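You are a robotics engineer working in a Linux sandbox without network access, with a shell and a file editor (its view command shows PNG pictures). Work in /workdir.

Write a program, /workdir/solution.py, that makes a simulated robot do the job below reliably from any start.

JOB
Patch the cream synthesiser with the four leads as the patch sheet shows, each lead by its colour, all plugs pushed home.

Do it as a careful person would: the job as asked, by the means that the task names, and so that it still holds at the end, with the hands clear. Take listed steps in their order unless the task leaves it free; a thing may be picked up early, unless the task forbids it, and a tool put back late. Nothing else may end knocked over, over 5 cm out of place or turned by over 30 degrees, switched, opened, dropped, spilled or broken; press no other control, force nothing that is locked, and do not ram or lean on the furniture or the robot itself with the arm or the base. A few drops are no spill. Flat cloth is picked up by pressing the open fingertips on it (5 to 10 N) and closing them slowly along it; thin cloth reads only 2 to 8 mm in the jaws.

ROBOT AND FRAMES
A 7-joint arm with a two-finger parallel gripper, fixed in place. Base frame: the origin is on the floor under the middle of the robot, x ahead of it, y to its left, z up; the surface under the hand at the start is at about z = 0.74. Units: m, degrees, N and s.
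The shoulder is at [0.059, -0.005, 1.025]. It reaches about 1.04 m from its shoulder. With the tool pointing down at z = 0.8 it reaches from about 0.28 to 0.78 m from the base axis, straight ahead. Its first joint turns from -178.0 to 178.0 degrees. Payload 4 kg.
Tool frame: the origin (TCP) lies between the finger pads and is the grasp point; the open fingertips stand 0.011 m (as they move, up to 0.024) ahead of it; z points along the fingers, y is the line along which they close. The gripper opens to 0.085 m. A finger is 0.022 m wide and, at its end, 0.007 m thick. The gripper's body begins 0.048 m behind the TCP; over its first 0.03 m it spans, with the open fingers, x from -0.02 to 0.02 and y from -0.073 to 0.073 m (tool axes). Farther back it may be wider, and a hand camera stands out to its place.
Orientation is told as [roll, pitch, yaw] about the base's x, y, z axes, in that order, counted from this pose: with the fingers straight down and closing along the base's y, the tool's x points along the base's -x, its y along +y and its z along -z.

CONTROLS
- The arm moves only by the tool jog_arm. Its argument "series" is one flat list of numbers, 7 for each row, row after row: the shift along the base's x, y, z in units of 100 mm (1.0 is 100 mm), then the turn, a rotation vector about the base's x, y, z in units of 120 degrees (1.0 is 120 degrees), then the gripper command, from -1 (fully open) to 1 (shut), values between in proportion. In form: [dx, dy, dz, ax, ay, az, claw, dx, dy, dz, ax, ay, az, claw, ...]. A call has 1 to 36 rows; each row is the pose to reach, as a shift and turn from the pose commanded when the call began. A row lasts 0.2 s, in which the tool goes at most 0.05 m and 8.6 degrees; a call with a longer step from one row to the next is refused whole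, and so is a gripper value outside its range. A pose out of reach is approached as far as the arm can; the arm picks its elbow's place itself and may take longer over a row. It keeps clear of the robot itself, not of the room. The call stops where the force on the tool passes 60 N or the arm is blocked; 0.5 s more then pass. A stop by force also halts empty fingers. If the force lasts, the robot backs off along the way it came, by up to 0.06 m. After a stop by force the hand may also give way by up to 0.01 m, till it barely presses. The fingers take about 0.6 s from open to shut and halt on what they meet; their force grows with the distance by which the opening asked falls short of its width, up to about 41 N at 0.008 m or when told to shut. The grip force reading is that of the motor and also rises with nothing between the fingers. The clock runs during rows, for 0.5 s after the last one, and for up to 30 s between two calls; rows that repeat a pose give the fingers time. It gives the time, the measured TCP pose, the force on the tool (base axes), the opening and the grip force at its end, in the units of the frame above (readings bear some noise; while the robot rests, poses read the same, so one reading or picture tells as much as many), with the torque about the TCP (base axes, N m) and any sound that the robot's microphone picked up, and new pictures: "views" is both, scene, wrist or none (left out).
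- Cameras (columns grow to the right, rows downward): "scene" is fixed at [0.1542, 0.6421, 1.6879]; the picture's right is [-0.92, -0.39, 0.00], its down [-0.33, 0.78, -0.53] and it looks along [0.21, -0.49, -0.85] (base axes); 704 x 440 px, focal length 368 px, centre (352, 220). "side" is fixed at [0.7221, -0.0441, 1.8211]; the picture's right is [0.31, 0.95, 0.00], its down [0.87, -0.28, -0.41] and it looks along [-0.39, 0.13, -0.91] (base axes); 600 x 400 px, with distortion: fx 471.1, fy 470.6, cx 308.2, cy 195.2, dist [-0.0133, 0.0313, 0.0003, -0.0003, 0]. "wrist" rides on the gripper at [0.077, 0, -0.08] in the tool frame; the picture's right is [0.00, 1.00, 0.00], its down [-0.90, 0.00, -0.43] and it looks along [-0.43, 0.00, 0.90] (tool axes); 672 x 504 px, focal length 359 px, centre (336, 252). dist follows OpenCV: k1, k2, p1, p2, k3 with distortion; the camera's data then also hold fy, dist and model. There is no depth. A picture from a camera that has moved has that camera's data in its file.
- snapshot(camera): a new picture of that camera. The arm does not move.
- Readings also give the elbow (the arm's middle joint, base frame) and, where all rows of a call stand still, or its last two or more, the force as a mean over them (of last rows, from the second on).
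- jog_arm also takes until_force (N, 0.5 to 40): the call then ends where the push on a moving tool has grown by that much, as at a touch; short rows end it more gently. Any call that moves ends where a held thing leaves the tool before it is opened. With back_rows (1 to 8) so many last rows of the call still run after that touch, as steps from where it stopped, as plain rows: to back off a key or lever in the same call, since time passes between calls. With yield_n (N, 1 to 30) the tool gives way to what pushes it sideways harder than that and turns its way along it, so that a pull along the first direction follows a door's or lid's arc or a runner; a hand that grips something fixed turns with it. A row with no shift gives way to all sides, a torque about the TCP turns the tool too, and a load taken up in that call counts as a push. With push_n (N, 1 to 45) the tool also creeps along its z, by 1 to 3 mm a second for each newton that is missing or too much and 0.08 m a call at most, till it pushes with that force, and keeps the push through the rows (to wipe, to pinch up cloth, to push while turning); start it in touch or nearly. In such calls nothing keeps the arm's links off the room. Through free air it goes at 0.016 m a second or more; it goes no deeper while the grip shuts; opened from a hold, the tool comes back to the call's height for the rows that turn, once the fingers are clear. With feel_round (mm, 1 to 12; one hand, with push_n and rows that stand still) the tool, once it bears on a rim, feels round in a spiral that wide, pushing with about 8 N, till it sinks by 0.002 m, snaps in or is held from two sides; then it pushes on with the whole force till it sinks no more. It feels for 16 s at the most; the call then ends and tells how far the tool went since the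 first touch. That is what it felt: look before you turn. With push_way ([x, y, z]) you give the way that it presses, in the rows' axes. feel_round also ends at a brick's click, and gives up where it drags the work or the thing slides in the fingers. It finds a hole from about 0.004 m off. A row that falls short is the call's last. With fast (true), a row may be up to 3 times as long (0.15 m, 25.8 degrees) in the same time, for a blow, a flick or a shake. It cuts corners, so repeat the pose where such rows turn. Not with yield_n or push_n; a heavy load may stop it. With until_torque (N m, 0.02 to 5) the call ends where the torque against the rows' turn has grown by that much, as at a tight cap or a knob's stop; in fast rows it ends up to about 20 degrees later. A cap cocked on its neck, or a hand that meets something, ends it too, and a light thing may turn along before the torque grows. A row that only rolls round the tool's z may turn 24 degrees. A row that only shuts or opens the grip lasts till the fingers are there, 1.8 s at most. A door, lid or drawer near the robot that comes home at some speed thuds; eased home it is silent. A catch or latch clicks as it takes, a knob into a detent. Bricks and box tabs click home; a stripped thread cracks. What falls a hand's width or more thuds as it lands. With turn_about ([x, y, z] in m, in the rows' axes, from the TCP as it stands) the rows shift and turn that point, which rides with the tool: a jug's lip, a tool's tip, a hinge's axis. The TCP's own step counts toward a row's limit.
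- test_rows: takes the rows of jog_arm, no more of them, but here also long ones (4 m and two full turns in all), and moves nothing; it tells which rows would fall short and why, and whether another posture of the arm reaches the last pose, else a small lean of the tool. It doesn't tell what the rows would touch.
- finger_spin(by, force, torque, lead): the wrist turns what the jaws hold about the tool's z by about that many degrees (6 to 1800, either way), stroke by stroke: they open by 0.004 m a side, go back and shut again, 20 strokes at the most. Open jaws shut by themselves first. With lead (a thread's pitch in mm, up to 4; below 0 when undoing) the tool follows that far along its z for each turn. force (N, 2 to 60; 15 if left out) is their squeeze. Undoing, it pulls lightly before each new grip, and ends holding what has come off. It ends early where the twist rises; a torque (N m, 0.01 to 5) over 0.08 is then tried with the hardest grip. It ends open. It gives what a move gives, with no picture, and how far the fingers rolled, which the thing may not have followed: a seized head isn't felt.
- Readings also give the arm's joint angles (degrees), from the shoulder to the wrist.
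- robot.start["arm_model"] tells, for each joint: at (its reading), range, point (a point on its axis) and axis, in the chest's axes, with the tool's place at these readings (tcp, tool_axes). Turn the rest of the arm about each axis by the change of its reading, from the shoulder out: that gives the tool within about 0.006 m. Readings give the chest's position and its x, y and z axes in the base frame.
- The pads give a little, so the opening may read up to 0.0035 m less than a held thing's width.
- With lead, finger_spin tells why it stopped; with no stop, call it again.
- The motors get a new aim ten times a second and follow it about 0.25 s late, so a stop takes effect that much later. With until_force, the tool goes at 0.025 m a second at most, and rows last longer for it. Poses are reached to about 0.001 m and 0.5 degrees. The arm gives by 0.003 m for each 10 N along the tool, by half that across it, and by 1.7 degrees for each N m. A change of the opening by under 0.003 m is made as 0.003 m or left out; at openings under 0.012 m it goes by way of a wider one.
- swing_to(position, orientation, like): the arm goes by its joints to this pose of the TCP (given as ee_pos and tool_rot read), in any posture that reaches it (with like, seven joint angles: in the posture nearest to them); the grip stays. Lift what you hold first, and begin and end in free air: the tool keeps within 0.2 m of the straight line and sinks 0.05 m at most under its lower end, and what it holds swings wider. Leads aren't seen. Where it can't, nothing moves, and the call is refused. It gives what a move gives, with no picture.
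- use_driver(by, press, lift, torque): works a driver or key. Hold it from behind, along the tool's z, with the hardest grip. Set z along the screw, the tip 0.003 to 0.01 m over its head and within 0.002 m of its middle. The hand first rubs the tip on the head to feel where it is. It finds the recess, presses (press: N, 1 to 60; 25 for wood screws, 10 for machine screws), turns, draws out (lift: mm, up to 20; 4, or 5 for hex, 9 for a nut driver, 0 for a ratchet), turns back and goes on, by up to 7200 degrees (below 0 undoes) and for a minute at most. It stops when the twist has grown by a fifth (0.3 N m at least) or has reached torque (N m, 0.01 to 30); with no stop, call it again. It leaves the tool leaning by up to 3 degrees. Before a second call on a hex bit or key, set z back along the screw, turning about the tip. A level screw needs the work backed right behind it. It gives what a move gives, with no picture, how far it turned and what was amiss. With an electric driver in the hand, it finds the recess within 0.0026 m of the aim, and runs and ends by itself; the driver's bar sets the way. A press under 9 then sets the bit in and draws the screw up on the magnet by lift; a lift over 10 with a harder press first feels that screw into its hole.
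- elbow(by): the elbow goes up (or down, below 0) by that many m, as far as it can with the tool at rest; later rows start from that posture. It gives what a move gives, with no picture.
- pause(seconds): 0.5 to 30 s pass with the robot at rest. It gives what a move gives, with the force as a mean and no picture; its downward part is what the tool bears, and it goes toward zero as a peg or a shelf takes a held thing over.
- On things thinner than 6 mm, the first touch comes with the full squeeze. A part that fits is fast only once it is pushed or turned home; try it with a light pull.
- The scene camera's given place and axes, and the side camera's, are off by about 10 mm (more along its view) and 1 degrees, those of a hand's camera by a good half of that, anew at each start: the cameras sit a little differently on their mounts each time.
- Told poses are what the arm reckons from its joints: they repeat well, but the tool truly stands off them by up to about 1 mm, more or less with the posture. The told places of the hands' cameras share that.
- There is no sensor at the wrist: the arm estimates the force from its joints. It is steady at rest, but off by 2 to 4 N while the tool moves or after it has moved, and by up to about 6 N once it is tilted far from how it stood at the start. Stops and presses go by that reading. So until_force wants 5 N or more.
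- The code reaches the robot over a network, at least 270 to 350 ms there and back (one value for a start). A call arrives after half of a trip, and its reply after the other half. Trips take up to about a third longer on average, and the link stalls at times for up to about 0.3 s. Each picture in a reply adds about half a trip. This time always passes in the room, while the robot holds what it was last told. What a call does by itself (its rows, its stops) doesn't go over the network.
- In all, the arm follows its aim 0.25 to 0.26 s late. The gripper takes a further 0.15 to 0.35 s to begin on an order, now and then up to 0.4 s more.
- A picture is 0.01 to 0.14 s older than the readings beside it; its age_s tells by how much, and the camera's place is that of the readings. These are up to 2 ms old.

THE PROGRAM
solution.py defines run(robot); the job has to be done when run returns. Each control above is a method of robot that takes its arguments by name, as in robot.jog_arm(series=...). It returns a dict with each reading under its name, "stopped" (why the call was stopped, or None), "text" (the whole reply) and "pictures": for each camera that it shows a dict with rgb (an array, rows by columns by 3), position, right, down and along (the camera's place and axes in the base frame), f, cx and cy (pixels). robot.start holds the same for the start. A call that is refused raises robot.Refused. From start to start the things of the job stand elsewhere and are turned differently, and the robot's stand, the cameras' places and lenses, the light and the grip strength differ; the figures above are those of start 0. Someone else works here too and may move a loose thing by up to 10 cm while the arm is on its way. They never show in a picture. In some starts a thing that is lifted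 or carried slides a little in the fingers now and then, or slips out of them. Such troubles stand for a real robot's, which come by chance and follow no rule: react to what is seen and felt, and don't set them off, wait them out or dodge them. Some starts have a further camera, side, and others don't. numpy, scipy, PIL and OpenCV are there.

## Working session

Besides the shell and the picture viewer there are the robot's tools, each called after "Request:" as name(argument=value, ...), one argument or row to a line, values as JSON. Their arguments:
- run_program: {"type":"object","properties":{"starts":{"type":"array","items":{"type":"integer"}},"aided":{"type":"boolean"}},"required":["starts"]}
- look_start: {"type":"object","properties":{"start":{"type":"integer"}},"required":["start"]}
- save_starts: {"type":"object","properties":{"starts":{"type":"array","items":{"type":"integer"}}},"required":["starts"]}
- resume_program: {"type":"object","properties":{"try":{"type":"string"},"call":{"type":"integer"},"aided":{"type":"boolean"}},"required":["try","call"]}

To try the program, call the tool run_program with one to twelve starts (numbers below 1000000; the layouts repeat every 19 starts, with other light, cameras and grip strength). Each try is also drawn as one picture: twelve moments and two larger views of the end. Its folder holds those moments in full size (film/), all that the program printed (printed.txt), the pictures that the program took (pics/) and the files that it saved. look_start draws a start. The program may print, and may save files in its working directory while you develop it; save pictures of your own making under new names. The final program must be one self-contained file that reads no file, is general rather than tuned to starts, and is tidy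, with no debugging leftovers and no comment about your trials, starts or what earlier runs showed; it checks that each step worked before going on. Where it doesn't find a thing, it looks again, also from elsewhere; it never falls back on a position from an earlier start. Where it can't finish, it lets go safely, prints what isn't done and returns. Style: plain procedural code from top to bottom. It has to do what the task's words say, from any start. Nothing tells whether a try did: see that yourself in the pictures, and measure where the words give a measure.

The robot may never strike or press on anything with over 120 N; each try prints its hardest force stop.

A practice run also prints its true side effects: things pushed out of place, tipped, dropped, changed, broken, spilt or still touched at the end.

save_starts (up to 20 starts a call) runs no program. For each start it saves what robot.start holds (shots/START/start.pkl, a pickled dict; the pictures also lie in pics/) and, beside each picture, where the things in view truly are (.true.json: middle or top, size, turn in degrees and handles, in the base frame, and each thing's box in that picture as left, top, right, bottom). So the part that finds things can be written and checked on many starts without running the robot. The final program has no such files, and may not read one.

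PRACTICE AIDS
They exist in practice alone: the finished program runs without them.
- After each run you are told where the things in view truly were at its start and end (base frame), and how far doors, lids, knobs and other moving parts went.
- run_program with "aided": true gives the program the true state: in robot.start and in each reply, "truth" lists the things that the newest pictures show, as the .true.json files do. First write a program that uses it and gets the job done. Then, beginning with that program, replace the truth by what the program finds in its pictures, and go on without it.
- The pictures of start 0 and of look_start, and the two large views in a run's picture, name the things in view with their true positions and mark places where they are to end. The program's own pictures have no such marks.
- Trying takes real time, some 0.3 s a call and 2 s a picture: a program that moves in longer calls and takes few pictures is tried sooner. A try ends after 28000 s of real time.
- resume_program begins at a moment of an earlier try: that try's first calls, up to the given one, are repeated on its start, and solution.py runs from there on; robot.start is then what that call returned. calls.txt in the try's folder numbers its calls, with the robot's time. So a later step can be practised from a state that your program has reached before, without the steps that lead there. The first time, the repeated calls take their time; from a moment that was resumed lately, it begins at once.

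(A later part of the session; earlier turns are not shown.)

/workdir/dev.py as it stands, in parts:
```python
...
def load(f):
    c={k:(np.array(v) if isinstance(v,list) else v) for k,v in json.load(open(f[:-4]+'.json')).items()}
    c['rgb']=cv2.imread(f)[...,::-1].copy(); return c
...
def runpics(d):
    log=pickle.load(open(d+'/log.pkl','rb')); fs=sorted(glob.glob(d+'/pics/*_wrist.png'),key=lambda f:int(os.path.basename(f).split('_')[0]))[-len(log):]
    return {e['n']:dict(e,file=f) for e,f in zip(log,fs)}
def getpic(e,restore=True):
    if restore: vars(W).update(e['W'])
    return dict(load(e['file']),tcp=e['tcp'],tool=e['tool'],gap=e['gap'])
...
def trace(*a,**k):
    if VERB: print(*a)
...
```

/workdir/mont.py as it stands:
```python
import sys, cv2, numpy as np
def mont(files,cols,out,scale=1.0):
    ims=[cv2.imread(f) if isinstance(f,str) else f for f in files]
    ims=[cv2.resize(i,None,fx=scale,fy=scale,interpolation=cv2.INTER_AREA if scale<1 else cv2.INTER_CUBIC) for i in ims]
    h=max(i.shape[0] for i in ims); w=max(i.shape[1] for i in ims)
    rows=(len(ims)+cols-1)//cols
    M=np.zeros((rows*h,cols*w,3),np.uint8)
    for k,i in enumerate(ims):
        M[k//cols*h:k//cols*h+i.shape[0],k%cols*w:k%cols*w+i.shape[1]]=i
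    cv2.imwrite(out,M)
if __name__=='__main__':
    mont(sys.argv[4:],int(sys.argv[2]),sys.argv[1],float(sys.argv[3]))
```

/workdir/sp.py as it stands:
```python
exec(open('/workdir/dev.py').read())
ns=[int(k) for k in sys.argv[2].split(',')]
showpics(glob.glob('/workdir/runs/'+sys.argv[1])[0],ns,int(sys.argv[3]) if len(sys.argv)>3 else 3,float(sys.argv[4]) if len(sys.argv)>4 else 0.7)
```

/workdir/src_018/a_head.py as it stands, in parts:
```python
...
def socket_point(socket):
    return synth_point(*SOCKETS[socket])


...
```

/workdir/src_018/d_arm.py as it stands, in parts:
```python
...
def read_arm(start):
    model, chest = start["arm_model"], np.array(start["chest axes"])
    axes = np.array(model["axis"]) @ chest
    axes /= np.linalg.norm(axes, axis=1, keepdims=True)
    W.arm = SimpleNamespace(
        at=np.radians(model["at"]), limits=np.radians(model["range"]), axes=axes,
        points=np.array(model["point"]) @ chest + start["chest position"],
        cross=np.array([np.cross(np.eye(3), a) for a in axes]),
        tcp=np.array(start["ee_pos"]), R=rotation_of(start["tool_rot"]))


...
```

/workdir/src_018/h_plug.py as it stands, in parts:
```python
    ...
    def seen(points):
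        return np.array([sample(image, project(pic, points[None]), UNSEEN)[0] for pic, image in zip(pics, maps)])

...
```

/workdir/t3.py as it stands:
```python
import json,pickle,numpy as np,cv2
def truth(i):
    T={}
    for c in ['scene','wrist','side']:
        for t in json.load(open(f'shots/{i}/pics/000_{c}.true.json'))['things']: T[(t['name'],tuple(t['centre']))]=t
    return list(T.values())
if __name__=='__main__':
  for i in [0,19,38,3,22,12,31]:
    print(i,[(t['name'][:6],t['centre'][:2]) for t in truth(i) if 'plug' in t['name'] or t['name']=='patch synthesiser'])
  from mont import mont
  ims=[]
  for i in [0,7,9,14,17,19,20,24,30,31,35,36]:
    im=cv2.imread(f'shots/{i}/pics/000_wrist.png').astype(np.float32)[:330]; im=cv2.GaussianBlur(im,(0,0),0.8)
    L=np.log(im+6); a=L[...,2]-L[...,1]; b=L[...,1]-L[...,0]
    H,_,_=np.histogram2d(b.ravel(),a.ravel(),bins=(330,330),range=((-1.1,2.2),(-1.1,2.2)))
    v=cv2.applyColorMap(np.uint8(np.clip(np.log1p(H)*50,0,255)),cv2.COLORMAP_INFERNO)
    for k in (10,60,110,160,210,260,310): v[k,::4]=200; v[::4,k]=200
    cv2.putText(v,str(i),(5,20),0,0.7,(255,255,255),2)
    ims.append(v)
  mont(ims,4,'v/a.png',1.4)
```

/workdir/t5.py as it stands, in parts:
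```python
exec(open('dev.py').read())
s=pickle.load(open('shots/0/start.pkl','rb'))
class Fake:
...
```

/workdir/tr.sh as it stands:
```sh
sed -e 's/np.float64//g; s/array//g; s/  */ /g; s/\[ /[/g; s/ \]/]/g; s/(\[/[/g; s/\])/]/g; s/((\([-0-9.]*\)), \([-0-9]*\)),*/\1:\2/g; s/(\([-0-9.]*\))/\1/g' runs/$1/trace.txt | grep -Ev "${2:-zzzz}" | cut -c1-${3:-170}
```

View /workdir/v/a.png

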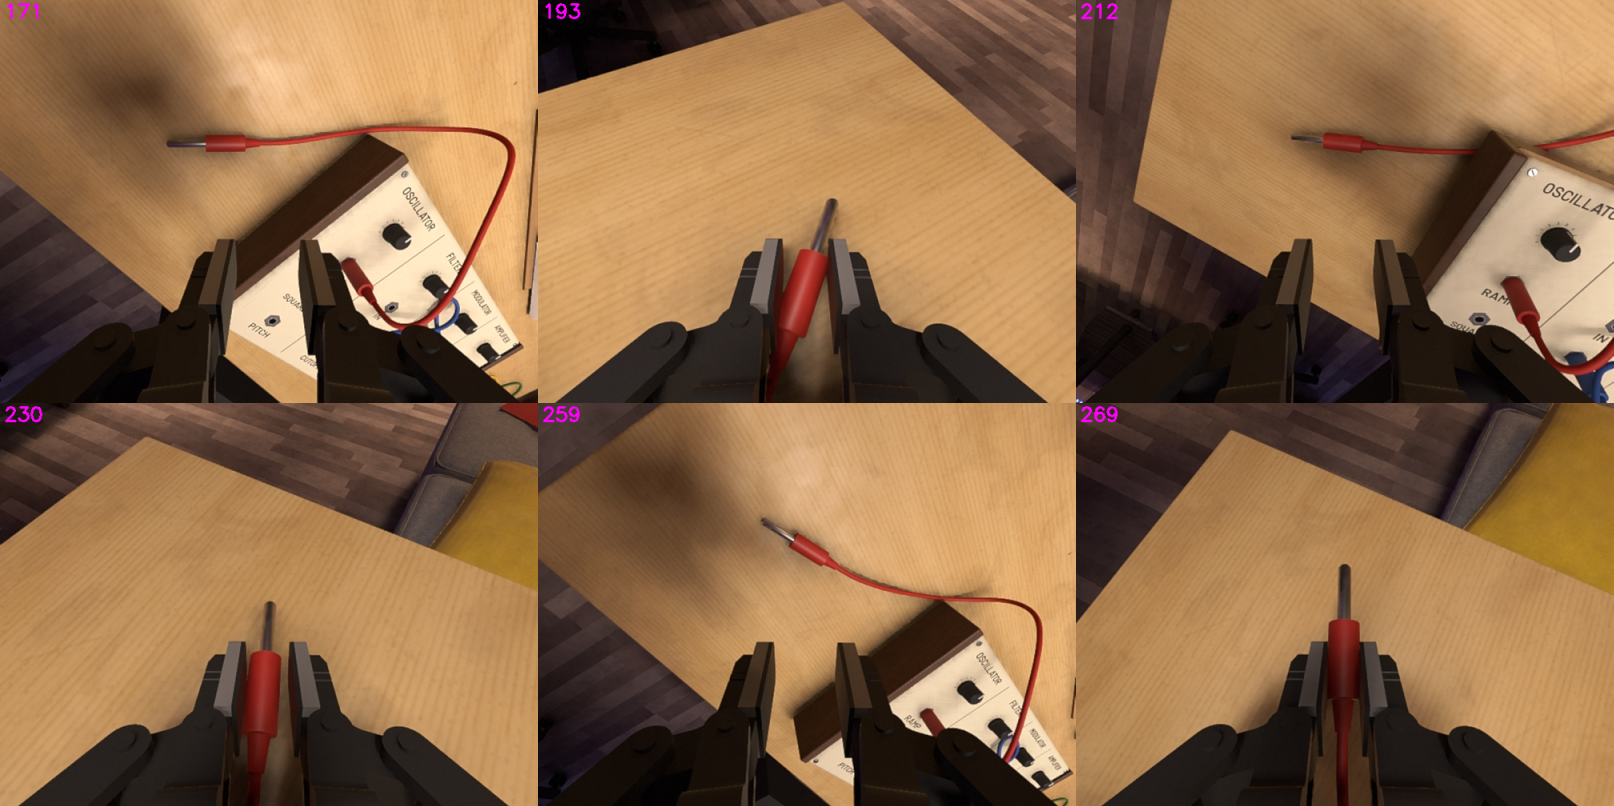

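```bash
cd /workdir; sh tr.sh 018_start29 'hold|holes|offset|again|aim|entered|gripped|lifted|carried True|TEXT None|stops so far|swept|wires|leant|slid|pushed True|known' 165 | head -48; echo; sh tr.sh 018_start25 'hold|holes|offset|again|aim|entered|gripped|lifted|carried True|TEXT None|stops so far|swept|wires|leant|slid|known|survey' 260 | tail -42
```

```text
36 81 survey blue [([0.3668, 0.0036, 0.7469], [-1. , -0.09, -0.01], 0.79), ([0.3706, -0.0365, 0.7468], [-1. , -0.09, -0.], 0.78)]
36 81 plan 3.4726 (55, False, -10, 0.046) 0.024 False (3, 0) [6. 62. 21. 76. -9. 100. -153.]
51 126 GIVEUP 0.0135
74 183 survey blue [([0.3504, 0.0081, 0.7472], [-0.86, 0.51, -0.01], 0.76), ([0.3625, -0.0295, 0.7486], [-0.96, -0.25, -0.12], 0.75)]
74 183 plan 3.385 (40, False, -10, 0.046) 0.02 False (3, 0) [6. 44. 15. 97. -6. 74. -150.]
112 279 survey blue [([0.3532, 0.0259, 0.7478], [-0.99, -0.13, -0.03], 0.78)]
112 279 NOPLAN
118 297 survey yellow [([0.3163, -0.0696, 0.7473], [-1. , 0.01, -0.04], 0.78), ([0.3164, -0.1098, 0.7473], [-1. , 0.01, -0.04], 0.76)]
118 297 plan 1.3587 (55, False, 0, 0.046) 0.024 False (3, 2) [6. 58. 31. 89. -7. 89. -152.]
160 391 survey yellow [([0.3041, -0.0445, 0.7475], [-0.74, -0.68, -0.04], 0.8)]
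160 391 plan 2.4205 (30, False, 0, 0.046) 0.024 True (2, 0) [-2. 33. -15. 121. -154. -55. 9.]
161 401 NOPATH False
161 401 NOPICK True 0.0255
174 426 survey yellow [([0.3038, -0.0444, 0.7473], [-0.74, -0.68, -0.04], 0.81)]
174 426 plan 3.6683 (0, False, -10, 0.046) 0.024 True (2, 0) [-20. 22. -1. 133. -11. 34. -109.]
228 546 survey red [([0.3249, 0.5723, 0.7469], [-1. , -0.09, -0.01], 0.81), ([0.328 , 0.5324, 0.7471], [-1. , -0.09, -0.], 0.78)]
228 546 plan 2.4553 (15, False, 0, 0.046) 0.024 True (0, 0) [57. 63. -6. 44. -6. 82. 126.]
277 659 survey red [([0.3316, 0.4854, 0.7469], [-0.81, 0.58, -0.01], 0.85)]
277 659 plan 1.9658 (15, False, 0, 0.046) 0.024 True (1, 0) [51. 46. -1. 81. -17. 55. 102.]
301 715 NOFOLLOW [-0.7 -1. 3.4]
316 757 survey red [([0.3837, 0.5225, 0.7471], [-0.63, 0.78, -0.02], 0.87)]
316 757 plan 1.7436 (15, False, 0, 0.046) 0.024 True (1, 0) [51. 51. -0. 71. -16. 57. 87.]
370 881 survey green [([0.3289, -0.1681, 0.747], [-0.99, 0.13, -0.], 0.79), ([0.3235, -0.2079, 0.7468], [-0.99, 0.13, -0.01], 0.79)]
370 881 plan 1.6462 (55, False, 0, 0.046) 0.024 False (2, 1) [-11. 63. 27. 76. -1. 95. -152.]
406 963 survey green [([0.3427, -0.0543, 0.7483], [-0.65, -0.76, -0.06], 0.77)]
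406 963 plan 2.5534 (30, False, 0, 0.046) 0.024 True (1, 2) [0. 33. -11. 117. -152. -55. 17.]
407 969 NOPATH False
407 969 NOPICK True 0.0235
422 997 survey green [([0.3422, -0.054 , 0.7471], [-0.64, -0.77, -0.02], 0.77)]
422 997 plan 3.1481 (0, False, 0, 0.046) 0.024 True (1, 2) [-21. 21. -10. 134. 5. 25. -123.]
443 1046 NOFOLLOW [1.2 -2.1 2.8]
458 1086 survey green [([0.3847, -0.0973, 0.7475], [-0.51, -0.86, -0.05], 0.8)]
458 1086 plan 1.9388 (46, False, 0, 0.046) 0.024 False (1, 2) [23. 45. 16. 106. 23. 62. -146.]
482 1145 pushed False [9.1:8 6.7:9 5.0:14 4.5:18 3.5:23] [0.0011 -0.0017 -0.0275] [-4.6 -4.9 30.6]
487 1151 shifted 0.067 0.0073
495 1163 pushed False [8.1:7 8.1:13 8.0:19 7.4:24 7.1:29 6.7:34 5.8:38 5.5:46] [0.0001 0.0006 -0.0255] [-6.1 -0.5 48.3]
497 1164 TRAPPED
501 1170 shifted 0.046 0.0135
503 1173 sweep [0.9648 0.263 0.] 25
520 1199 pushed False [11.6:15 8.3:14 6.2:16 4.8:19 4.3:24 2.8:27] [0.0005 -0.0022 -0.0282] [-4.2 -5.2 28.5]
525 1206 shifted 0.067 0.0073
532 1216 pushed False [9.0:8 8.9:14 8.9:20 8.3:24 8.0:30 7.7:38 7.1:42] [0.0008 0.0006 -0.0239] [-5.6 -2.5 43.2]
534 1218 TRAPPED
538 1223 shifted 0.046 0.0135
540 1226 sweep [-0.8891 0.4577 0.] 27
554 1248 pushed False [8.8:9 5.8:9 5.1:12 4.6:18 3.4:23] [0.0005 -0.0008 -0.0276] [-5.1 -2.5 27.6]
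559 1254 shifted 0.067 0.0073
567 1266 pushed False [9.0:9 8.9:16 8.7:21 8.6:26 8.2:31 8.2:36 7.7:42 6.3:47] [0.0006 0.0003 -0.0247] [-7. -2.2 50.2]

312 715 GIVEUP 0.0141
342 791 plan 2.8675 (40, False, -10, 0.046) 0.024 False (1, 0) [57. 40. 7. 115. -8. -15. 14.]
352 817 GIVEUP 0.0135
379 888 plan 4.3055 (15, False, 0, 0.046) 0.024 True (1, 0) [41. 45. -13. 84. 13. 37. -4.]
390 920 REFUSED swing_to it found no way there; nothing moved
390 920 carried False 0.0141
408 970 plan 1.2734 (55, False, 0, 0.046) 0.024 False (3, 2) [-12. 59. 24. 83. 4. 88. -150.]
431 1019 pushed True [8.7:8 5.8:8 2.9:10] [0.0002 0. -0.0297] [-5.6 -2.1 14.5]
452 1064 plan 2.3626 (30, False, 0, 0.046) 0.024 True (2, 0) [10. 32. 14. 120. 17. 49. -146.]
490 1152 pushed True [12.7:17 12.1:21 8.9:20 5.9:22 2.8:20] [0.0001 0.0004 -0.0294] [-4.5 -3.1 19.1]
506 1190 plan 1.4669 (55, False, 0, 0.046) 0.024 False (2, 1) [-16. 64. 22. 68. 5. 97. -150.]
530 1239 pushed True [13.0:16 12.2:21 10.4:25 4.5:19 2.8:23 -1.0:21] [0.0003 0.0006 -0.0319] [-7.2 -4.2 23.7]
541 1266 MOVED 0.5951805 True [0.0005 0.002 0. 0.002]
546 1278 plan 2.2319 (40, False, -10, 0.046) 0.024 False (1, 2) [8. 46. 7. 90. 16. 70. -128.]
569 1339 pushed False [7.6:5 6.0:8 5.2:14 4.8:19 3.3:24] [0.0013 -0.0009 -0.0277] [-0.8 -0.3 27.1]
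574 1345 shifted 0.067 0.0072
580 1354 pushed False [10.9:14 10.5:21 10.0:26 9.6:32 9.6:37 8.7:43] [0.0012 -0.0012 -0.0223] [-2.8 -0.9 40.8]
582 1356 TRAPPED
586 1362 shifted 0.046 0.0141
588 1366 sweep [0.714 0.7002 0.] 24
604 1390 pushed False [7.4:6 5.2:9 4.8:14 4.3:18 2.3:19 0.3:22 -2.5:23] [0.0011 -0.0025 -0.0335] [-3.8 -2.6 28.2]
609 1397 shifted 0.067 0.0072
616 1408 pushed False [8.4:7 8.3:12 7.9:20 7.1:26 7.0:32 6.9:39 5.7:44] [-0.0009 0.001 -0.0253] [-8.3 0.4 45.5]
618 1409 TRAPPED
622 1415 shifted 0.046 0.0141
624 1418 sweep [-0.9994 -0.0341 0.] 27
638 1440 pushed False [7.3:5 5.5:9 5.1:15 4.0:21 3.1:25] [0.0008 -0.0014 -0.0279] [-4.4 -3.7 29.7]
643 1448 shifted 0.067 0.0072
651 1460 pushed True [9.4:10 9.5:17 8.6:22 8.1:26 7.9:34 7.0:39 5.0:42] [-0.0006 0.0006 -0.0263] [-9.5 -1.2 45.]
671 1512 inspect 4 [((3, 0), 0.0, 0.6032), ((1, 1), 0.0, 0.6351), ((0, 0), -0.0005, 0.6089), ((3, 2), -0.0005, 0.6308), ((2, 0), -0.001, 0.6194), ((2, 1), 0.0005, 0.6123), ((1, 2), 0.002, 0.5778)]
682 1533 plan 4.4373 (15, False, 0, 0.046) 0.024 True (1, 0) [41. 45. -13. 85. 14. 36. -6.]
693 1566 REFUSED swing_to it found no way there; nothing moved
693 1566 carried False 0.0141
710 1616 plan 5.6628 (0, True, 0, 0.046) 0.024 True None [37. 59. -30. 59. -153. -70. -10.]
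755 1733 plan 5.4717 (0, False, 0, 0.046) 0.024 True None [48. 48. -4. 76. 3. 55. 18.]
786 1816 plan 2.186 (15, False, 0, 0.046) 0.024 True (1, 0) [36. 52. -8. 70. 13. 44. -20.]
831 1904 GIVEUP 0.0141
856 1966 plan 1.7445 (0, False, 0, 0.046) 0.024 True (1, 0) [40. 61. -5. 47. 4. 73. -37.]
896 2054 pushed False [12.2:13 10.1:14 7.4:14 5.8:16 5.6:21 4.0:24 2.1:26] [0.0012 -0.0005 -0.0289] [-0.1 -2.3 25.7]
901 2061 shifted 0.067 0.0075
910 2074 pushed True [7.7:5 7.8:11 7.7:16 7.7:22 7.5:26 7.0:31 6.1:36 2.9:36] [0.0002 0.0007 -0.028] [-2.6 -3.2 37.6]
930 2123 inspect 4 [((3, 0), 0.0005, 0.6086), ((1, 1), 0.0, 0.6295), ((0, 0), -0.0005, 0.5614), ((3, 2), -0.0005, 0.6225), ((2, 0), -0.001, 0.6117), ((2, 1), 0.0, 0.6065), ((1, 2), 0.002, 0.5921), ((1, 0), 0.002, 0.5948)]
```

```bash
cd /workdir; for d in runs/018_*; do echo -n "${d#runs/018_}: "; awk '$3 ~ /^[A-Z]+[0-9]?$/ && $3!="TEXT" {printf "%s@%s ", $3, $1} $3=="pushed" && $4=="False" {printf "pf@%s ", $1}' $d/trace.txt | sed -E 's/(REFUSED@[0-9]+ )\1+/\1x /g' | cut -c1-420; echo; done; cat > t39.py <<'E'
from dev import *
P=runpics('runs/018_start25')
for n in [k for k in P if k>=560][::2]:
    e=P[n]; getpic(e); ts=[t for t in e['truth'] if t['name']=='green patch plug' and np.linalg.norm(np.array(t['centre'])-socket_point((1,2)))<0.03]
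    if ts: print(n,ts[0]['centre'][2],ts[0]['tilt'],end='; ')
E
python3 t39.py
```

```text
start19: BLOCKED@87 NOPICK@88 BLOCKED@111 NOPICK@112 REFUSED@132 NOPICK@132 REFUSED@134 x LEANSTOP@193 NOPATH@247 NOPICK@247 NOFOLLOW@525 

start20: NOFOLLOW@104 NOSLID@139 MOVED@186 

start21: NOFOLLOW@286 NOFOLLOW@328 GIVEUP@374 MISS@425 MISS@430 

start22: NOFOLLOW@104 pf@408 

start23: NOLEAN@51 NOPATH@376 NOSLID@425 REFUSED@445 NOPICK@445 NOFOLLOW@476 

start25: MOVED@66 MOVED@119 NOFOLLOW@224 NOFOLLOW@265 GIVEUP@312 GIVEUP@352 REFUSED@390 MOVED@541 pf@569 pf@580 TRAPPED@582 pf@604 pf@616 TRAPPED@618 pf@638 REFUSED@693 GIVEUP@831 pf@896 

start26: NOFOLLOW@193 NOFOLLOW@230 REFUSED@242 MOVED@279 MOVED@281 MOVED@283 MOVED@285 GIVEUP@288 REFUSED@298 x MOVED@303 REFUSED@351 x NOPLAN@416 NOPLAN@468 NOPLAN@543 NOPLAN@598 NOPLAN@674 NOPLAN@726 NOPLAN@801 NOPLAN@853 

start28: GIVEUP@52 NOFOLLOW@347 

start29: GIVEUP@51 NOPLAN@112 NOPATH@161 NOPICK@161 NOFOLLOW@301 NOPATH@407 NOPICK@407 NOFOLLOW@443 pf@482 pf@495 TRAPPED@497 pf@520 pf@532 TRAPPED@534 pf@554 pf@567 TRAPPED@569 pf@589 pf@602 TRAPPED@604 pf@624 pf@637 TRAPPED@639 pf@663 pf@676 TRAPPED@678 pf@698 NOPLAN@749 MOVED@766 NOPLAN@766 MOVED@778 NOPLAN@783 

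start30: REFUSED@80 x pf@222 REFUSED@296 x NOFOLLOW@327 REFUSED@333 x REFUSED@384 x REFUSED@430 x 

start31: NOFOLLOW@113 LEANSTOP@152 NOSLID@195 pf@484 pf@497 TRAPPED@499 pf@515 GIVEUP@568 NOPLAN@598 pf@677 

start36: REFUSED@184 NOPICK@184 REFUSED@197 NOPICK@197 REFUSED@213 NOPICK@213 NOLEAN@234 NOFOLLOW@356 MISS@457 MISS@462 MISS@467 

574 0.809 0; 586 0.809 0; 609 0.809 1; 622 0.809 1; 643 0.809 1; 659 0.809 1; 664 0.809 1; 669 0.809 1; 673 0.809 1; 677 0.809 1; 682 0.809 1; 701 0.809 0; 706 0.809 0; 710 0.809 0; 736 0.809 0; 744 0.809 0; 748 0.809 0; 753 0.809 0; 759 0.809 0; 777 0.809 0; 783 0.809 0; 790 0.809 0; 808 0.809 0; 817 0.809 0; 821 0.809 0; 825 0.809 0; 829 0.809 0; 843 0.809 0; 848 0.809 0; 852 0.809 0; 856 0.809 0; 874 0.809 0; 885 0.809 0; 901 0.809 0; 918 0.809 0; 923 0.809 0; 928 0.809 0; 932 0.809 0; 
```

```bash
cd /workdir; python3 sp.py 018_start25 567,582,618,643,660,671 3 0.8
```

```text
(no output)
```

View /workdir/v/a.png

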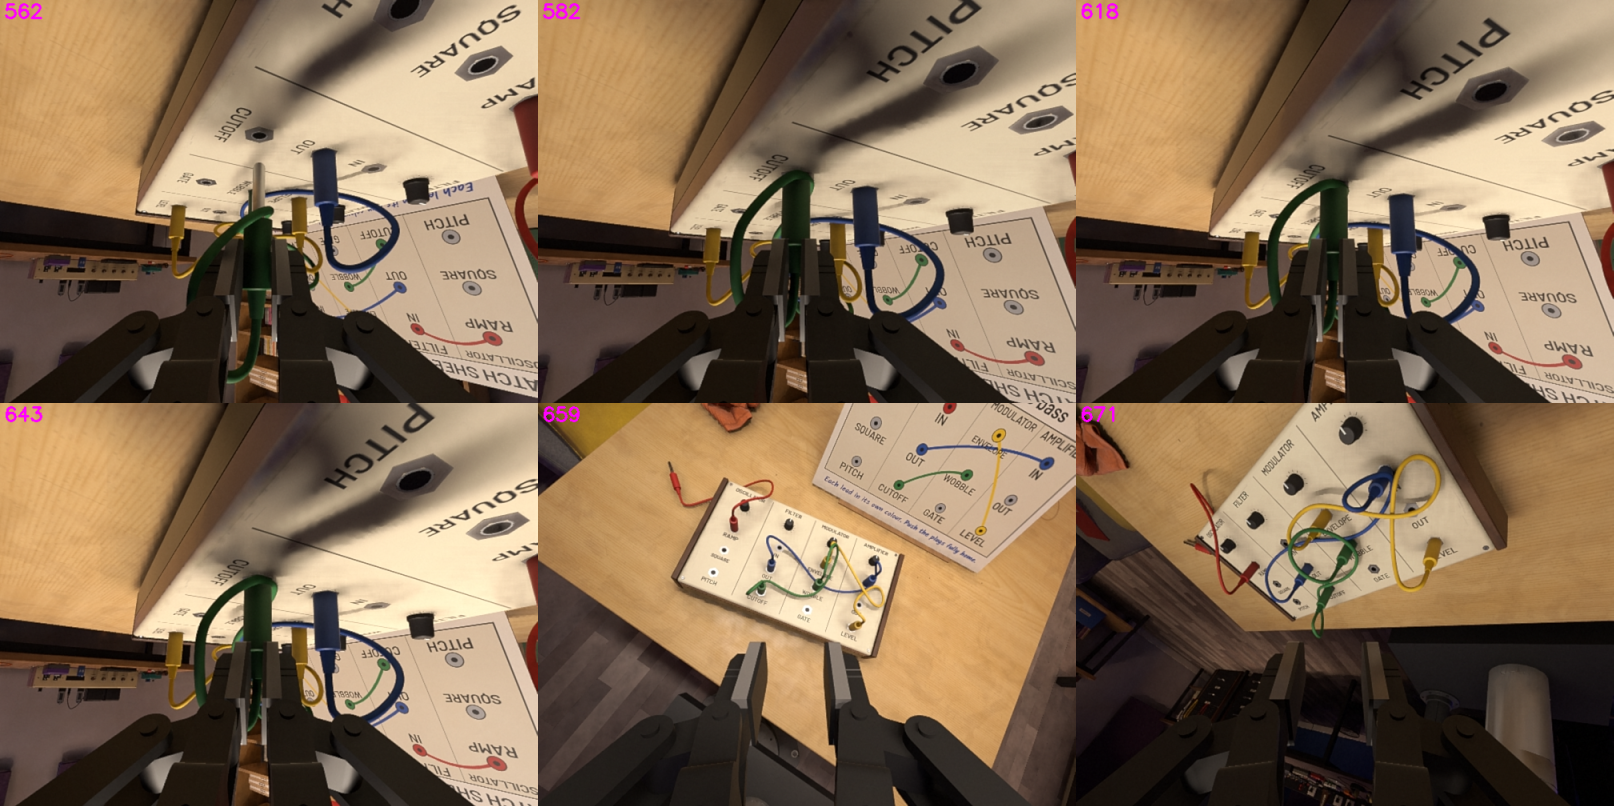

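```bash
cd /workdir; cat > t40.py <<'E'
from dev import *
ims=[]
for s,ns in ((29,(474,497,512,534,547,569,582,604,617,639,656,678,691)),(31,(476,499,508,670)),(22,(402,))):
    P=runpics('runs/018_start%d'%s)
    for n in ns:
        n=max(k for k in P if k<=n); im=cv2.imread(P[n]['file'])[130:504,156:516]; im=(255*(im/255.)**0.7).astype(np.uint8); cv2.putText(im,'%d:%d'%(s,n),(5,22),0,0.8,(255,0,255),2); ims.append(im)
mont(ims,6,'v/a.png',0.85)
E
python3 t40.py; sh tr.sh 018_start29 zzz 200 | awk '$1>=685 && $1<=715' | grep -E 'pushed|shifted'; sh tr.sh 018_start31 zzz 200 | grep -E 'pushed' | tail -7;  sh tr.sh 018_start22 zzz 200 | grep -A2 -E 'pushed False'
```

```text
698 1456 pushed False [9.2:8 6.0:9 5.4:15 4.5:21 4.0:25] [0.0002 -0.0021 -0.027] [-6.5 -3.3 32.1]
703 1463 shifted 0.067 0.0073
712 1476 pushed True [8.6:8 8.6:14 8.5:20 8.0:24 7.3:30 6.3:33 5.4:39 1.9:37] [-0.0003 0.0034 -0.0292] [-7.6 2.9 45.1]
444 993 pushed True [9.1:7 6.7:8 3.3:9] [0.0002 0.0002 -0.0291] [-5.2 -2.6 15.3]
484 1080 pushed False [11.6:14 6.2:7 5.5:12 4.6:17 2.0:18 -1.0:18 -3.8:19 -4.8:23] [-0. 0.0019 -0.0358] [-5.1 -4.7 30.7]
497 1098 pushed False [6.4:4 6.4:9 6.4:16 5.9:21 4.7:25 4.7:31 4.7:37 4.5:43] [0.0013 -0.0001 -0.0265] [-10.5 -7. 46.3]
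515 1124 pushed False [11.2:13 7.1:9 5.2:13 4.4:18 3.6:21 1.6:23] [-0.0002 0.0017 -0.0294] [-7.2 -4.7 30.1]
527 1141 pushed True [6.5:4 6.5:10 6.5:16 6.4:20 6.4:27 3.3:28] [0.0009 -0.0002 -0.0277] [-9.9 -5.8 33.]
677 1493 pushed False [12.6:14 12.1:18 11.4:23 4.9:16 4.2:20 3.1:25 1.2:27 -2.9:26 -5.0:26] [0.0003 -0.0001 -0.036] [-5.9 -4. 25.3]
690 1511 pushed True [8.6:7 8.6:12 8.5:18 8.6:23 8.5:29 7.7:32 4.6:33] [0.0017 0.0003 -0.0264] [-7.1 -3.9 35.5]
408 932 pushed False [11.2:14 7.1:12 4.7:14 3.0:17 1.9:22 -0.2:23 -3.3:22 -6.2:22] [0.003 0.0023 -0.0372] [2.4 1.4 26.8]
413 939 shifted 0.067 0.0068
419 948 TEXT None : snap
```

View /workdir/v/a.png

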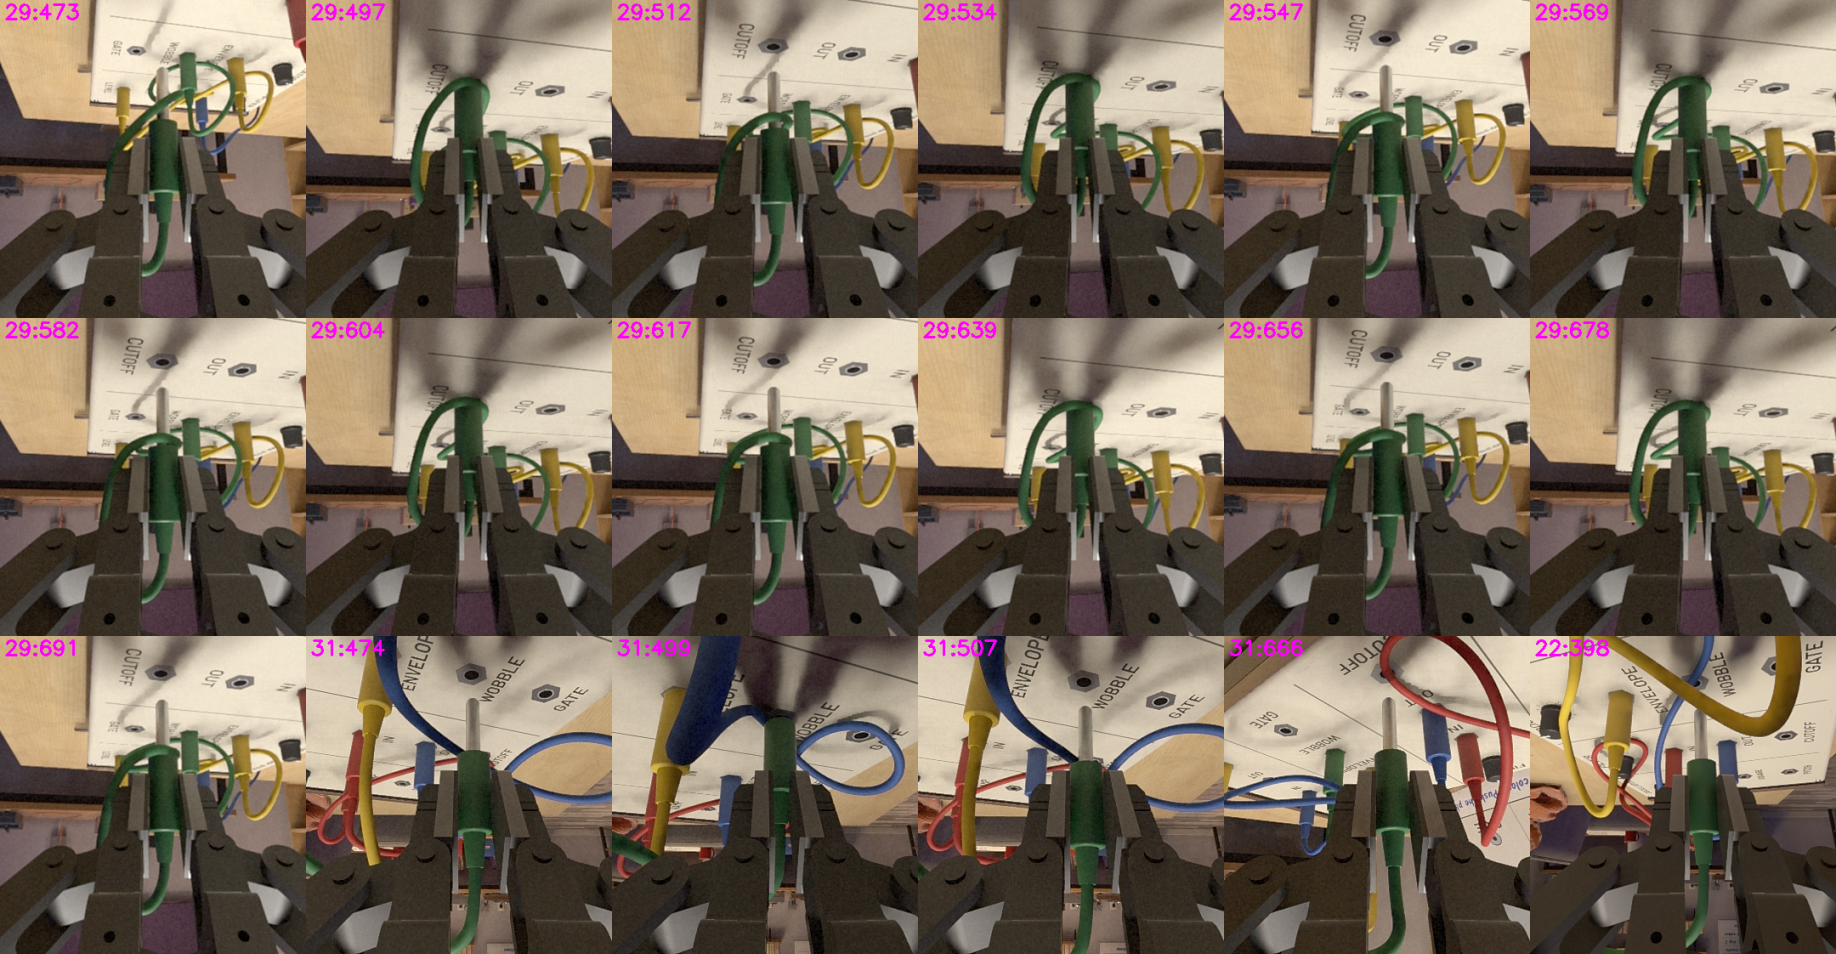

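```bash
cd /workdir; for a in 25:312 25:352 25:831 28:52 29:51 21:374 31:568; do s=${a%:*}; n=${a#*:}; echo == $a; sh tr.sh 018_start$s zzz 110 | awk -v n=$n '$1>=n-12 && $1<=n' | grep -v -E 'offset|again|slid' | tail -5; done; cat > t41.py <<'E'
from dev import *
ims=[]
for s,ns in ((25,(312,352,831)),(28,(52,)),(29,(51,)),(21,(374,)),(31,(568,598)),(29,(110,112,747,749))):
    P=runpics('runs/018_start%d'%s)
    for n in ns:
        n=max(k for k in P if k<=n); im=cv2.imread(P[n]['file']); im=(255*(im/255.)**0.8).astype(np.uint8); cv2.putText(im,'%d:%d'%(s,n),(5,22),0,0.8,(255,0,255),2); ims.append(im)
mont(ims,4,'v/a.png',0.7)
E
python3 t41.py
```

```text
== 25:312
308 711 aim [-0.0029 -0.0001 0.0166] 0.2201
310 713 hold 0.8963 [0.0292 -0.0006 0.0585] 44.5296
310 713 holes 2 False
310 713 aim [0.0028 0.0004 0.0154] 0.3352
312 715 GIVEUP 0.0141
== 25:352
342 791 survey red [([0.469 , 0.4705, 0.7477], [0.57, 0.82, 0.], 0.81)]
342 791 plan 2.8675 (40, False, -10, 0.046) 0.024 False (1, 0) [57. 40. 7. 115. -8. -15. 14.]
349 814 gripped 0.0135 [-2.5 -1. -1.4]
351 817 hold 0.9052 [0.0316 0.0003 0.0584] 39.4966
352 817 GIVEUP 0.0135
== 25:831
827 1900 aim [0.0044 -0.0006 0.0152] 0.17
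829 1902 hold 0.7718 [0.0211 -0.0015 0.0622] 55.3467
829 1902 holes 3 True
829 1902 aim [-0.0043 0.0003 0.0164] 0.235
831 1904 GIVEUP 0.0141
== 28:52
45 112 gripped 0.0136 [0. 0.7 1.4]
47 115 hold 0.8632 [0.0205 -0.0003 0.0663] 55.0315
51 128 hold 0.7044 [0.0204 -0.0008 0.0669] 53.9694
52 128 GIVEUP 0.0136
== 29:51
44 110 gripped 0.0135 [1.6 -1.3 2.2]
46 114 hold 0.8783 [0.0213 -0.0002 0.0664] 55.2267
50 126 hold 0.8273 [0.0211 0.0006 0.0673] 53.7947
51 126 GIVEUP 0.0135
== 21:374
371 882 hold 0.7081 [0.0211 -0.0008 0.0629] 54.2502
371 882 holes 4 False
371 882 aim [-0.0009 -0.0009 0.055] 0.6677
373 885 hold 0.5178 [0.0211 0.0001 0.0626] 54.5044
374 885 GIVEUP 0.0137
== 31:568
556 1210 hold 0.8626 [0.0323 0.0015 0.0578] 40.8922
567 1237 hold 0.7319 [0.0317 0.0016 0.0584] 40.2146
568 1237 GIVEUP 0.0141
```

View /workdir/v/a.png

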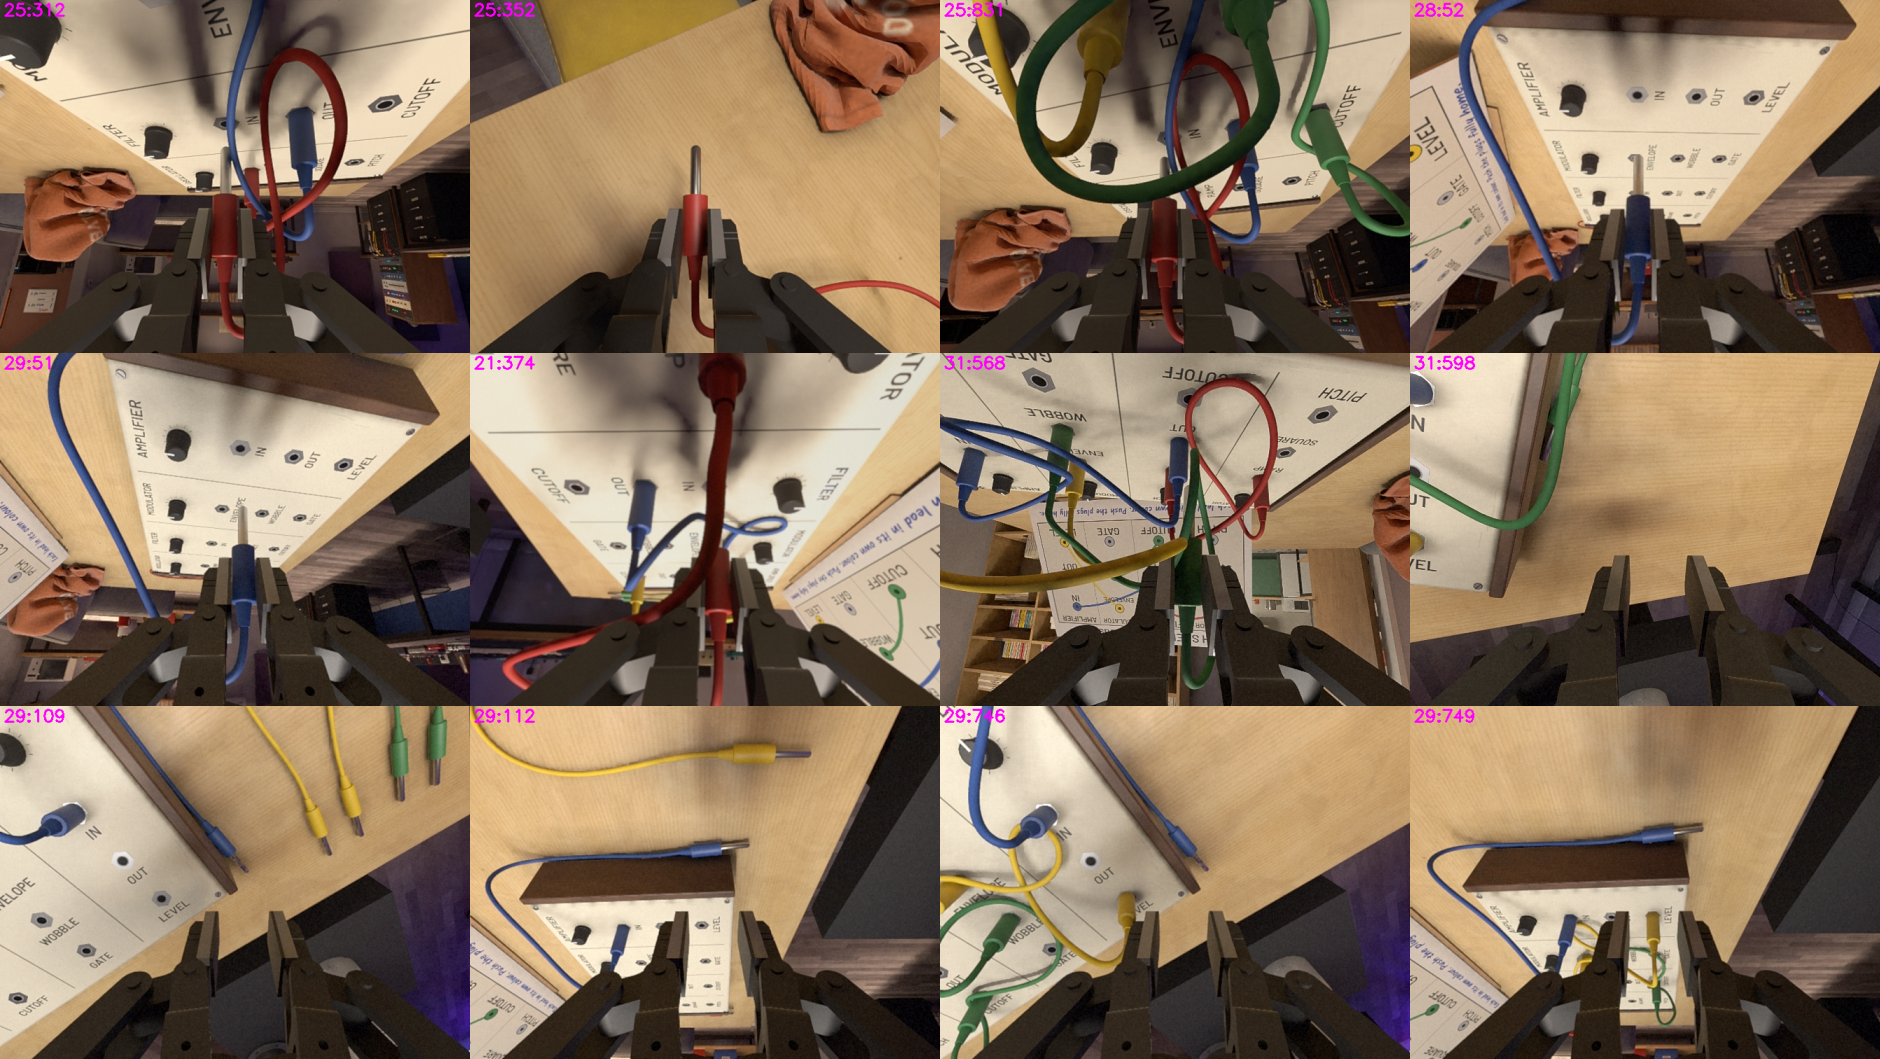

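```bash
cd /workdir; sh tr.sh 018_start25 zzz 90 | awk '$1>=294 && $1<=311' | grep -E 'offset|aim'; cat > t42.py <<'E'
from dev import *
P=runpics('runs/018_start25')
for n in [k for k in P if 294<=k<=311]: print(n,P[n]['tcp'],np.degrees(P[n]['q']).round(1))
for s in (19,23,25,26,30,36):
    d='runs/018_start%d'%s; P=runpics(d); L=open(d+'/trace.txt').read().splitlines(); seen=set(); plan=''
    for l in L:
        w=l.split()
        if len(w)>2 and w[2]=='plan': plan=l[l.index('['):]; pn=int(w[0])
        if len(w)>2 and w[2]=='REFUSED' and w[0] not in seen:
            seen.add(w[0]); n=int(w[0]); a=max(k for k in P if k<=n); b=min(k for k in P if k>n)
            print(s,n,sum(1 for x in L if x.startswith(w[0]+' ') and 'REFUSED' in x),'last pic',a,np.degrees(P[a]['q']).round().astype(int),P[a]['tcp'].round(2),'| plan',pn,' '.join(plan.split()) if n-pn<14 else '')
print(np.degrees(pickle.load(open('shots/0/start.pkl','rb'))['arm_model']['range'])/57.2958)
E
python3 t42.py
```

```text
296 696 offset [-0.0043 -0.0003 0.] 1
296 696 aim [0.0044 0.0007 0.0556] 0.4264
298 699 offset [0.0004 0.0016 0.] 2
298 699 aim [-0.0041 -0.002 0.0163] 0.2783
300 702 offset [0.0016 0.0018 0.] 1
300 702 aim [-0.0018 0.0004 0.0152] 0.2811
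302 704 offset [0.0003 0.0018 0.] 1
302 704 aim [0.0021 -0.0008 0.0166] 0.4662
304 706 offset [0.003 0.0023 0.] 1
304 706 aim [-0.003 0. 0.0164] 0.3131
306 708 offset [-0.0001 0.0022 0.] 1
306 708 aim [0.0031 -0.0002 0.0155] 0.195
308 711 offset [0.0031 0.0026 0.] 1
308 711 aim [-0.0029 -0.0001 0.0166] 0.2201
310 713 offset [-0.0002 0.0021 0.] 1
310 713 aim [0.0028 0.0004 0.0154] 0.3352
296 [0.4611 0.2033 0.9161] [ -1.1  30.8   2.3 113.1 -59.3  57.9 -44.4]
298 [0.4568 0.2026 0.8767] [ -1.9  35.1   1.  115.8 -63.2  53.6 -37. ]
300 [0.4604 0.2048 0.8752] [ -1.8  35.9   1.  114.8 -63.   54.  -37.6]
302 [0.4622 0.2034 0.8767] [ -2.1  35.6   0.9 115.  -63.4  53.8 -36.8]
304 [0.4605 0.2049 0.8766] [ -1.8  35.6   1.1 114.8 -63.   54.1 -37.8]
306 [0.4629 0.2049 0.8756] [ -1.5  35.7   1.1 114.7 -63.   53.6 -37.7]
308 [0.4601 0.2053 0.8769] [ -1.6  35.3   1.  115.2 -63.2  53.5 -37.5]
310 [0.463  0.205  0.8754] [ -1.7  36.    1.  114.4 -62.9  54.1 -38. ]
19 132 1 last pic 124 [ -2  22   7  87  -3  78 -50] [ 0.47 -0.05  1.01] | plan 124 [-45. 22. 10. 138. 135. -33. -73.]
19 134 11 last pic 134 [ -29    2   12   84  152  -99 -132] [ 0.38 -0.09  1.19] | plan 124 [-45. 22. 10. 138. 135. -33. -73.]
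23 445 1 last pic 442 [-37  23  17 114 -32  56 -78] [ 0.37 -0.19  0.89] | plan 442 [ -2. 37. -9. 125. -117. -50. 22.]
25 390 1 last pic 383 [ 41  45 -12  85  13  36  -4] [0.47 0.46 0.83] | plan 379 [ 41. 45. -13. 84. 13. 37. -4.]
25 693 1 last pic 686 [ 41  45 -13  84  13  36  -5] [0.47 0.47 0.83] | plan 682 [ 41. 45. -13. 85. 14. 36. -6.]
26 242 1 last pic 241 [  96  -40   -6  121 -144  -90  116] [0.22 0.11 1.16] | plan 212 
26 298 11 last pic 298 [ -1   0   3  77   8 101  61] [ 0.38 -0.07  1.21] | plan 259 
26 351 2 last pic 351 [ 29 -28   2 102  17  95 147] [ 0.24 -0.    1.19] | plan 317 
30 80 3 last pic 80 [-22   0  -5  83 -22  93  10] [0.41 0.02 1.2 ] | plan 38 
30 296 3 last pic 296 [-26   0  -9  83 -22  93  10] [0.41 0.02 1.2 ] | plan 267 
30 333 3 last pic 333 [-12   0   5  83 -22  94  10] [0.41 0.02 1.2 ] | plan 308 
30 384 3 last pic 384 [-17   0   0  83 -22  93  10] [0.41 0.02 1.2 ] | plan 343 
30 430 3 last pic 430 [-20   0  -3  83 -22  93  10] [0.41 0.02 1.2 ] | plan 402 
36 184 1 last pic 182 [-26  20   9 109  -9  55 -50] [ 0.39 -0.19  0.92] | plan 182 [ 4. 47. 2. 110. -135. -65. -10.]
36 197 1 last pic 195 [-37  16   6 117 -17  47  -5] [ 0.36 -0.19  0.91] | plan 195 [ -5. 56. -7. 96. -137. -83. 6.]
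36 213 1 last pic 210 [-25  20  10 109  -9  54 -50] [ 0.39 -0.18  0.91] | plan 210 [ -8. 30. -3. 130. -117. -39. -18.]
[[-174.9999  174.9999]
 [-126.      126.    ]
 [-174.9999  174.9999]
 [   2.      144.9999]
 [-174.9999  174.9999]
 [-117.      117.    ]
 [-174.9999  174.9999]]
```

```bash
cd /workdir; cat > t43.py <<'E'
import glob,re,numpy as np
for d in sorted(glob.glob('runs/01[678]_*')):
    L=open(d+'/trace.txt').read().splitlines()
    for i,l in enumerate(L):
        w=l.split()
        if len(w)>2 and w[2]=='plan':
            q=np.array(l[l.rindex('[')+1:l.rindex(']')].split(),float)
            if abs(q[4])>100 or q[5]<0:
                nxt=[]
                for m in L[i+1:]:
                    t=m.split()
                    if len(t)>2 and t[2]=='wires': break
                    if len(t)>2 and (t[2].isupper() and t[2]!='TEXT' or t[2] in('pushed','carried')): nxt.append(t[2]+(t[3][0] if t[2].islower() else ''))
                print(d[5:],w[0],w[3],re.search(r'\(.*\)',l).group(0),q.astype(int),nxt[:5])
E
python3 t43.py; grep -n "sub\b" /dev/null; python3 - <<'E'
import pickle
s=pickle.load(open('/workdir/shots/0/start.pkl','rb')); print(s['arm_model']['point'])
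import json,glob
T=json.load(open(glob.glob('/workdir/shots/0/pics/*scene.true.json')[0])); T=T if isinstance(T,list) else T.get('things',T)
print([t for t in T if t['name']=='patch synthesiser'])
E
```

```text
016_start16 189 1.6271 (50, False, 0, 0.046) 0.024 (1, 1) [  19   48   -7  113 -122  -67   16] ['MISS', 'pushedT']
016_start8 502 1.6345 (55, False, 0, 0.046) 0.024 (1, 1) [ 46  39   8 110 -89 -35  43] ['pushedF', 'TRAPPED', 'pushedF', 'TRAPPED', 'pushedF']
017_start16 369 1.0596 (55, False, 0, 0.046) 0.024 False (0, 0) [ 29  51 -22 117  54 -34  -1] ['pushedT']
017_start16 945 1.8391 (50, False, 0, 0.046) 0.024 False (1, 2) [ 56  29  17 132 -19 -26  -2] ['pushedT']
017_start5 71 5.4958 (0, False, -10, 0.046) 0.024 True (2, 0) [ -43   28  -49  136 -158  -30    0] ['NOPATH', 'NOPICK']
017_start5 429 1.8104 (46, False, 0, 0.046) 0.024 False (1, 2) [  12   39   -9  112 -148  -63   17] ['pushedT']
017_start8 80 4.0941 (15, False, 10, 0.046) 0.024 True (1, 1) [  -8   42  -19   95 -153  -62  -11] ['carriedT', 'pushedT']
018_start19 124 7.1322 (-15, True, -10, 0.046) [-45  22  10 138 135 -33 -73] ['REFUSED', 'NOPICK', 'REFUSED', 'REFUSED', 'REFUSED']
018_start19 246 2.3014 (30, False, 0, 0.046) 0.024 True (2, 0) [ -23   33  -11  122 -143  -52   21] ['NOPATH', 'NOPICK']
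018_start19 502 2.2118 (30, False, 0, 0.046) 0.024 True (1, 1) [ -19   38  -12  109 -120  -41   58] ['carriedT', 'NOFOLLOW']
018_start19 544 1.992 (46, False, 10, 0.046) 0.024 False (1, 1) [ -5  39   5 118 -88 -29  22] ['pushedT']
018_start23 68 1.3711 (55, False, 25, 0.046) 0.024 False (3, 0) [ -14   59    3   80 -143  -84    1] ['pushedT']
018_start23 442 2.4024 (40, False, 0, 0.046) 0.024 False (1, 2) [  -2   37   -9  125 -117  -50   22] ['REFUSED', 'NOPICK']
018_start25 342 2.8675 (40, False, -10, 0.046) 0.024 False (1, 0) [ 57  40   7 115  -8 -15  14] ['GIVEUP']
018_start25 710 5.6628 (0, True, 0, 0.046) [  37   59  -30   59 -153  -70  -10] ['carriedT']
018_start29 160 2.4205 (30, False, 0, 0.046) 0.024 True (2, 0) [  -2   33  -15  121 -154  -55    9] ['NOPATH', 'NOPICK']
018_start29 406 2.5534 (30, False, 0, 0.046) 0.024 True (1, 2) [   0   33  -11  117 -152  -55   17] ['NOPATH', 'NOPICK']
018_start36 182 2.6928 (55, False, 25, 0.046) 0.02 False (2, 0) [   4   47    2  110 -135  -65  -10] ['REFUSED', 'NOPICK']
018_start36 195 3.5518 (66, False, 10, 0.046) 0.024 False (2, 0) [  -5   56   -7   96 -137  -83    6] ['REFUSED', 'NOPICK']
018_start36 210 3.7659 (30, False, 25, 0.046) 0.02 True (2, 0) [  -8   30   -3  130 -117  -39  -18] ['REFUSED', 'NOPICK']
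[[0.06, 0.0, -0.1284], [0.0594, -0.0053, 0.0], [0.0924, -0.0155, 0.2076], [0.1299, -0.0142, 0.4147], [0.303, -0.1299, 0.4033], [0.3892, -0.1911, 0.3977], [0.3894, -0.191, 0.2302]]
[{'name': 'patch synthesiser', 'centre': [0.415, 0.064, 0.77], 'size': [0.37, 0.21, 0.061], 'yaw': -97.0, 'tilt': 0, 'foot_top_z': [0.74, 0.801], 'box': [294, 151, 419, 278]}]
```

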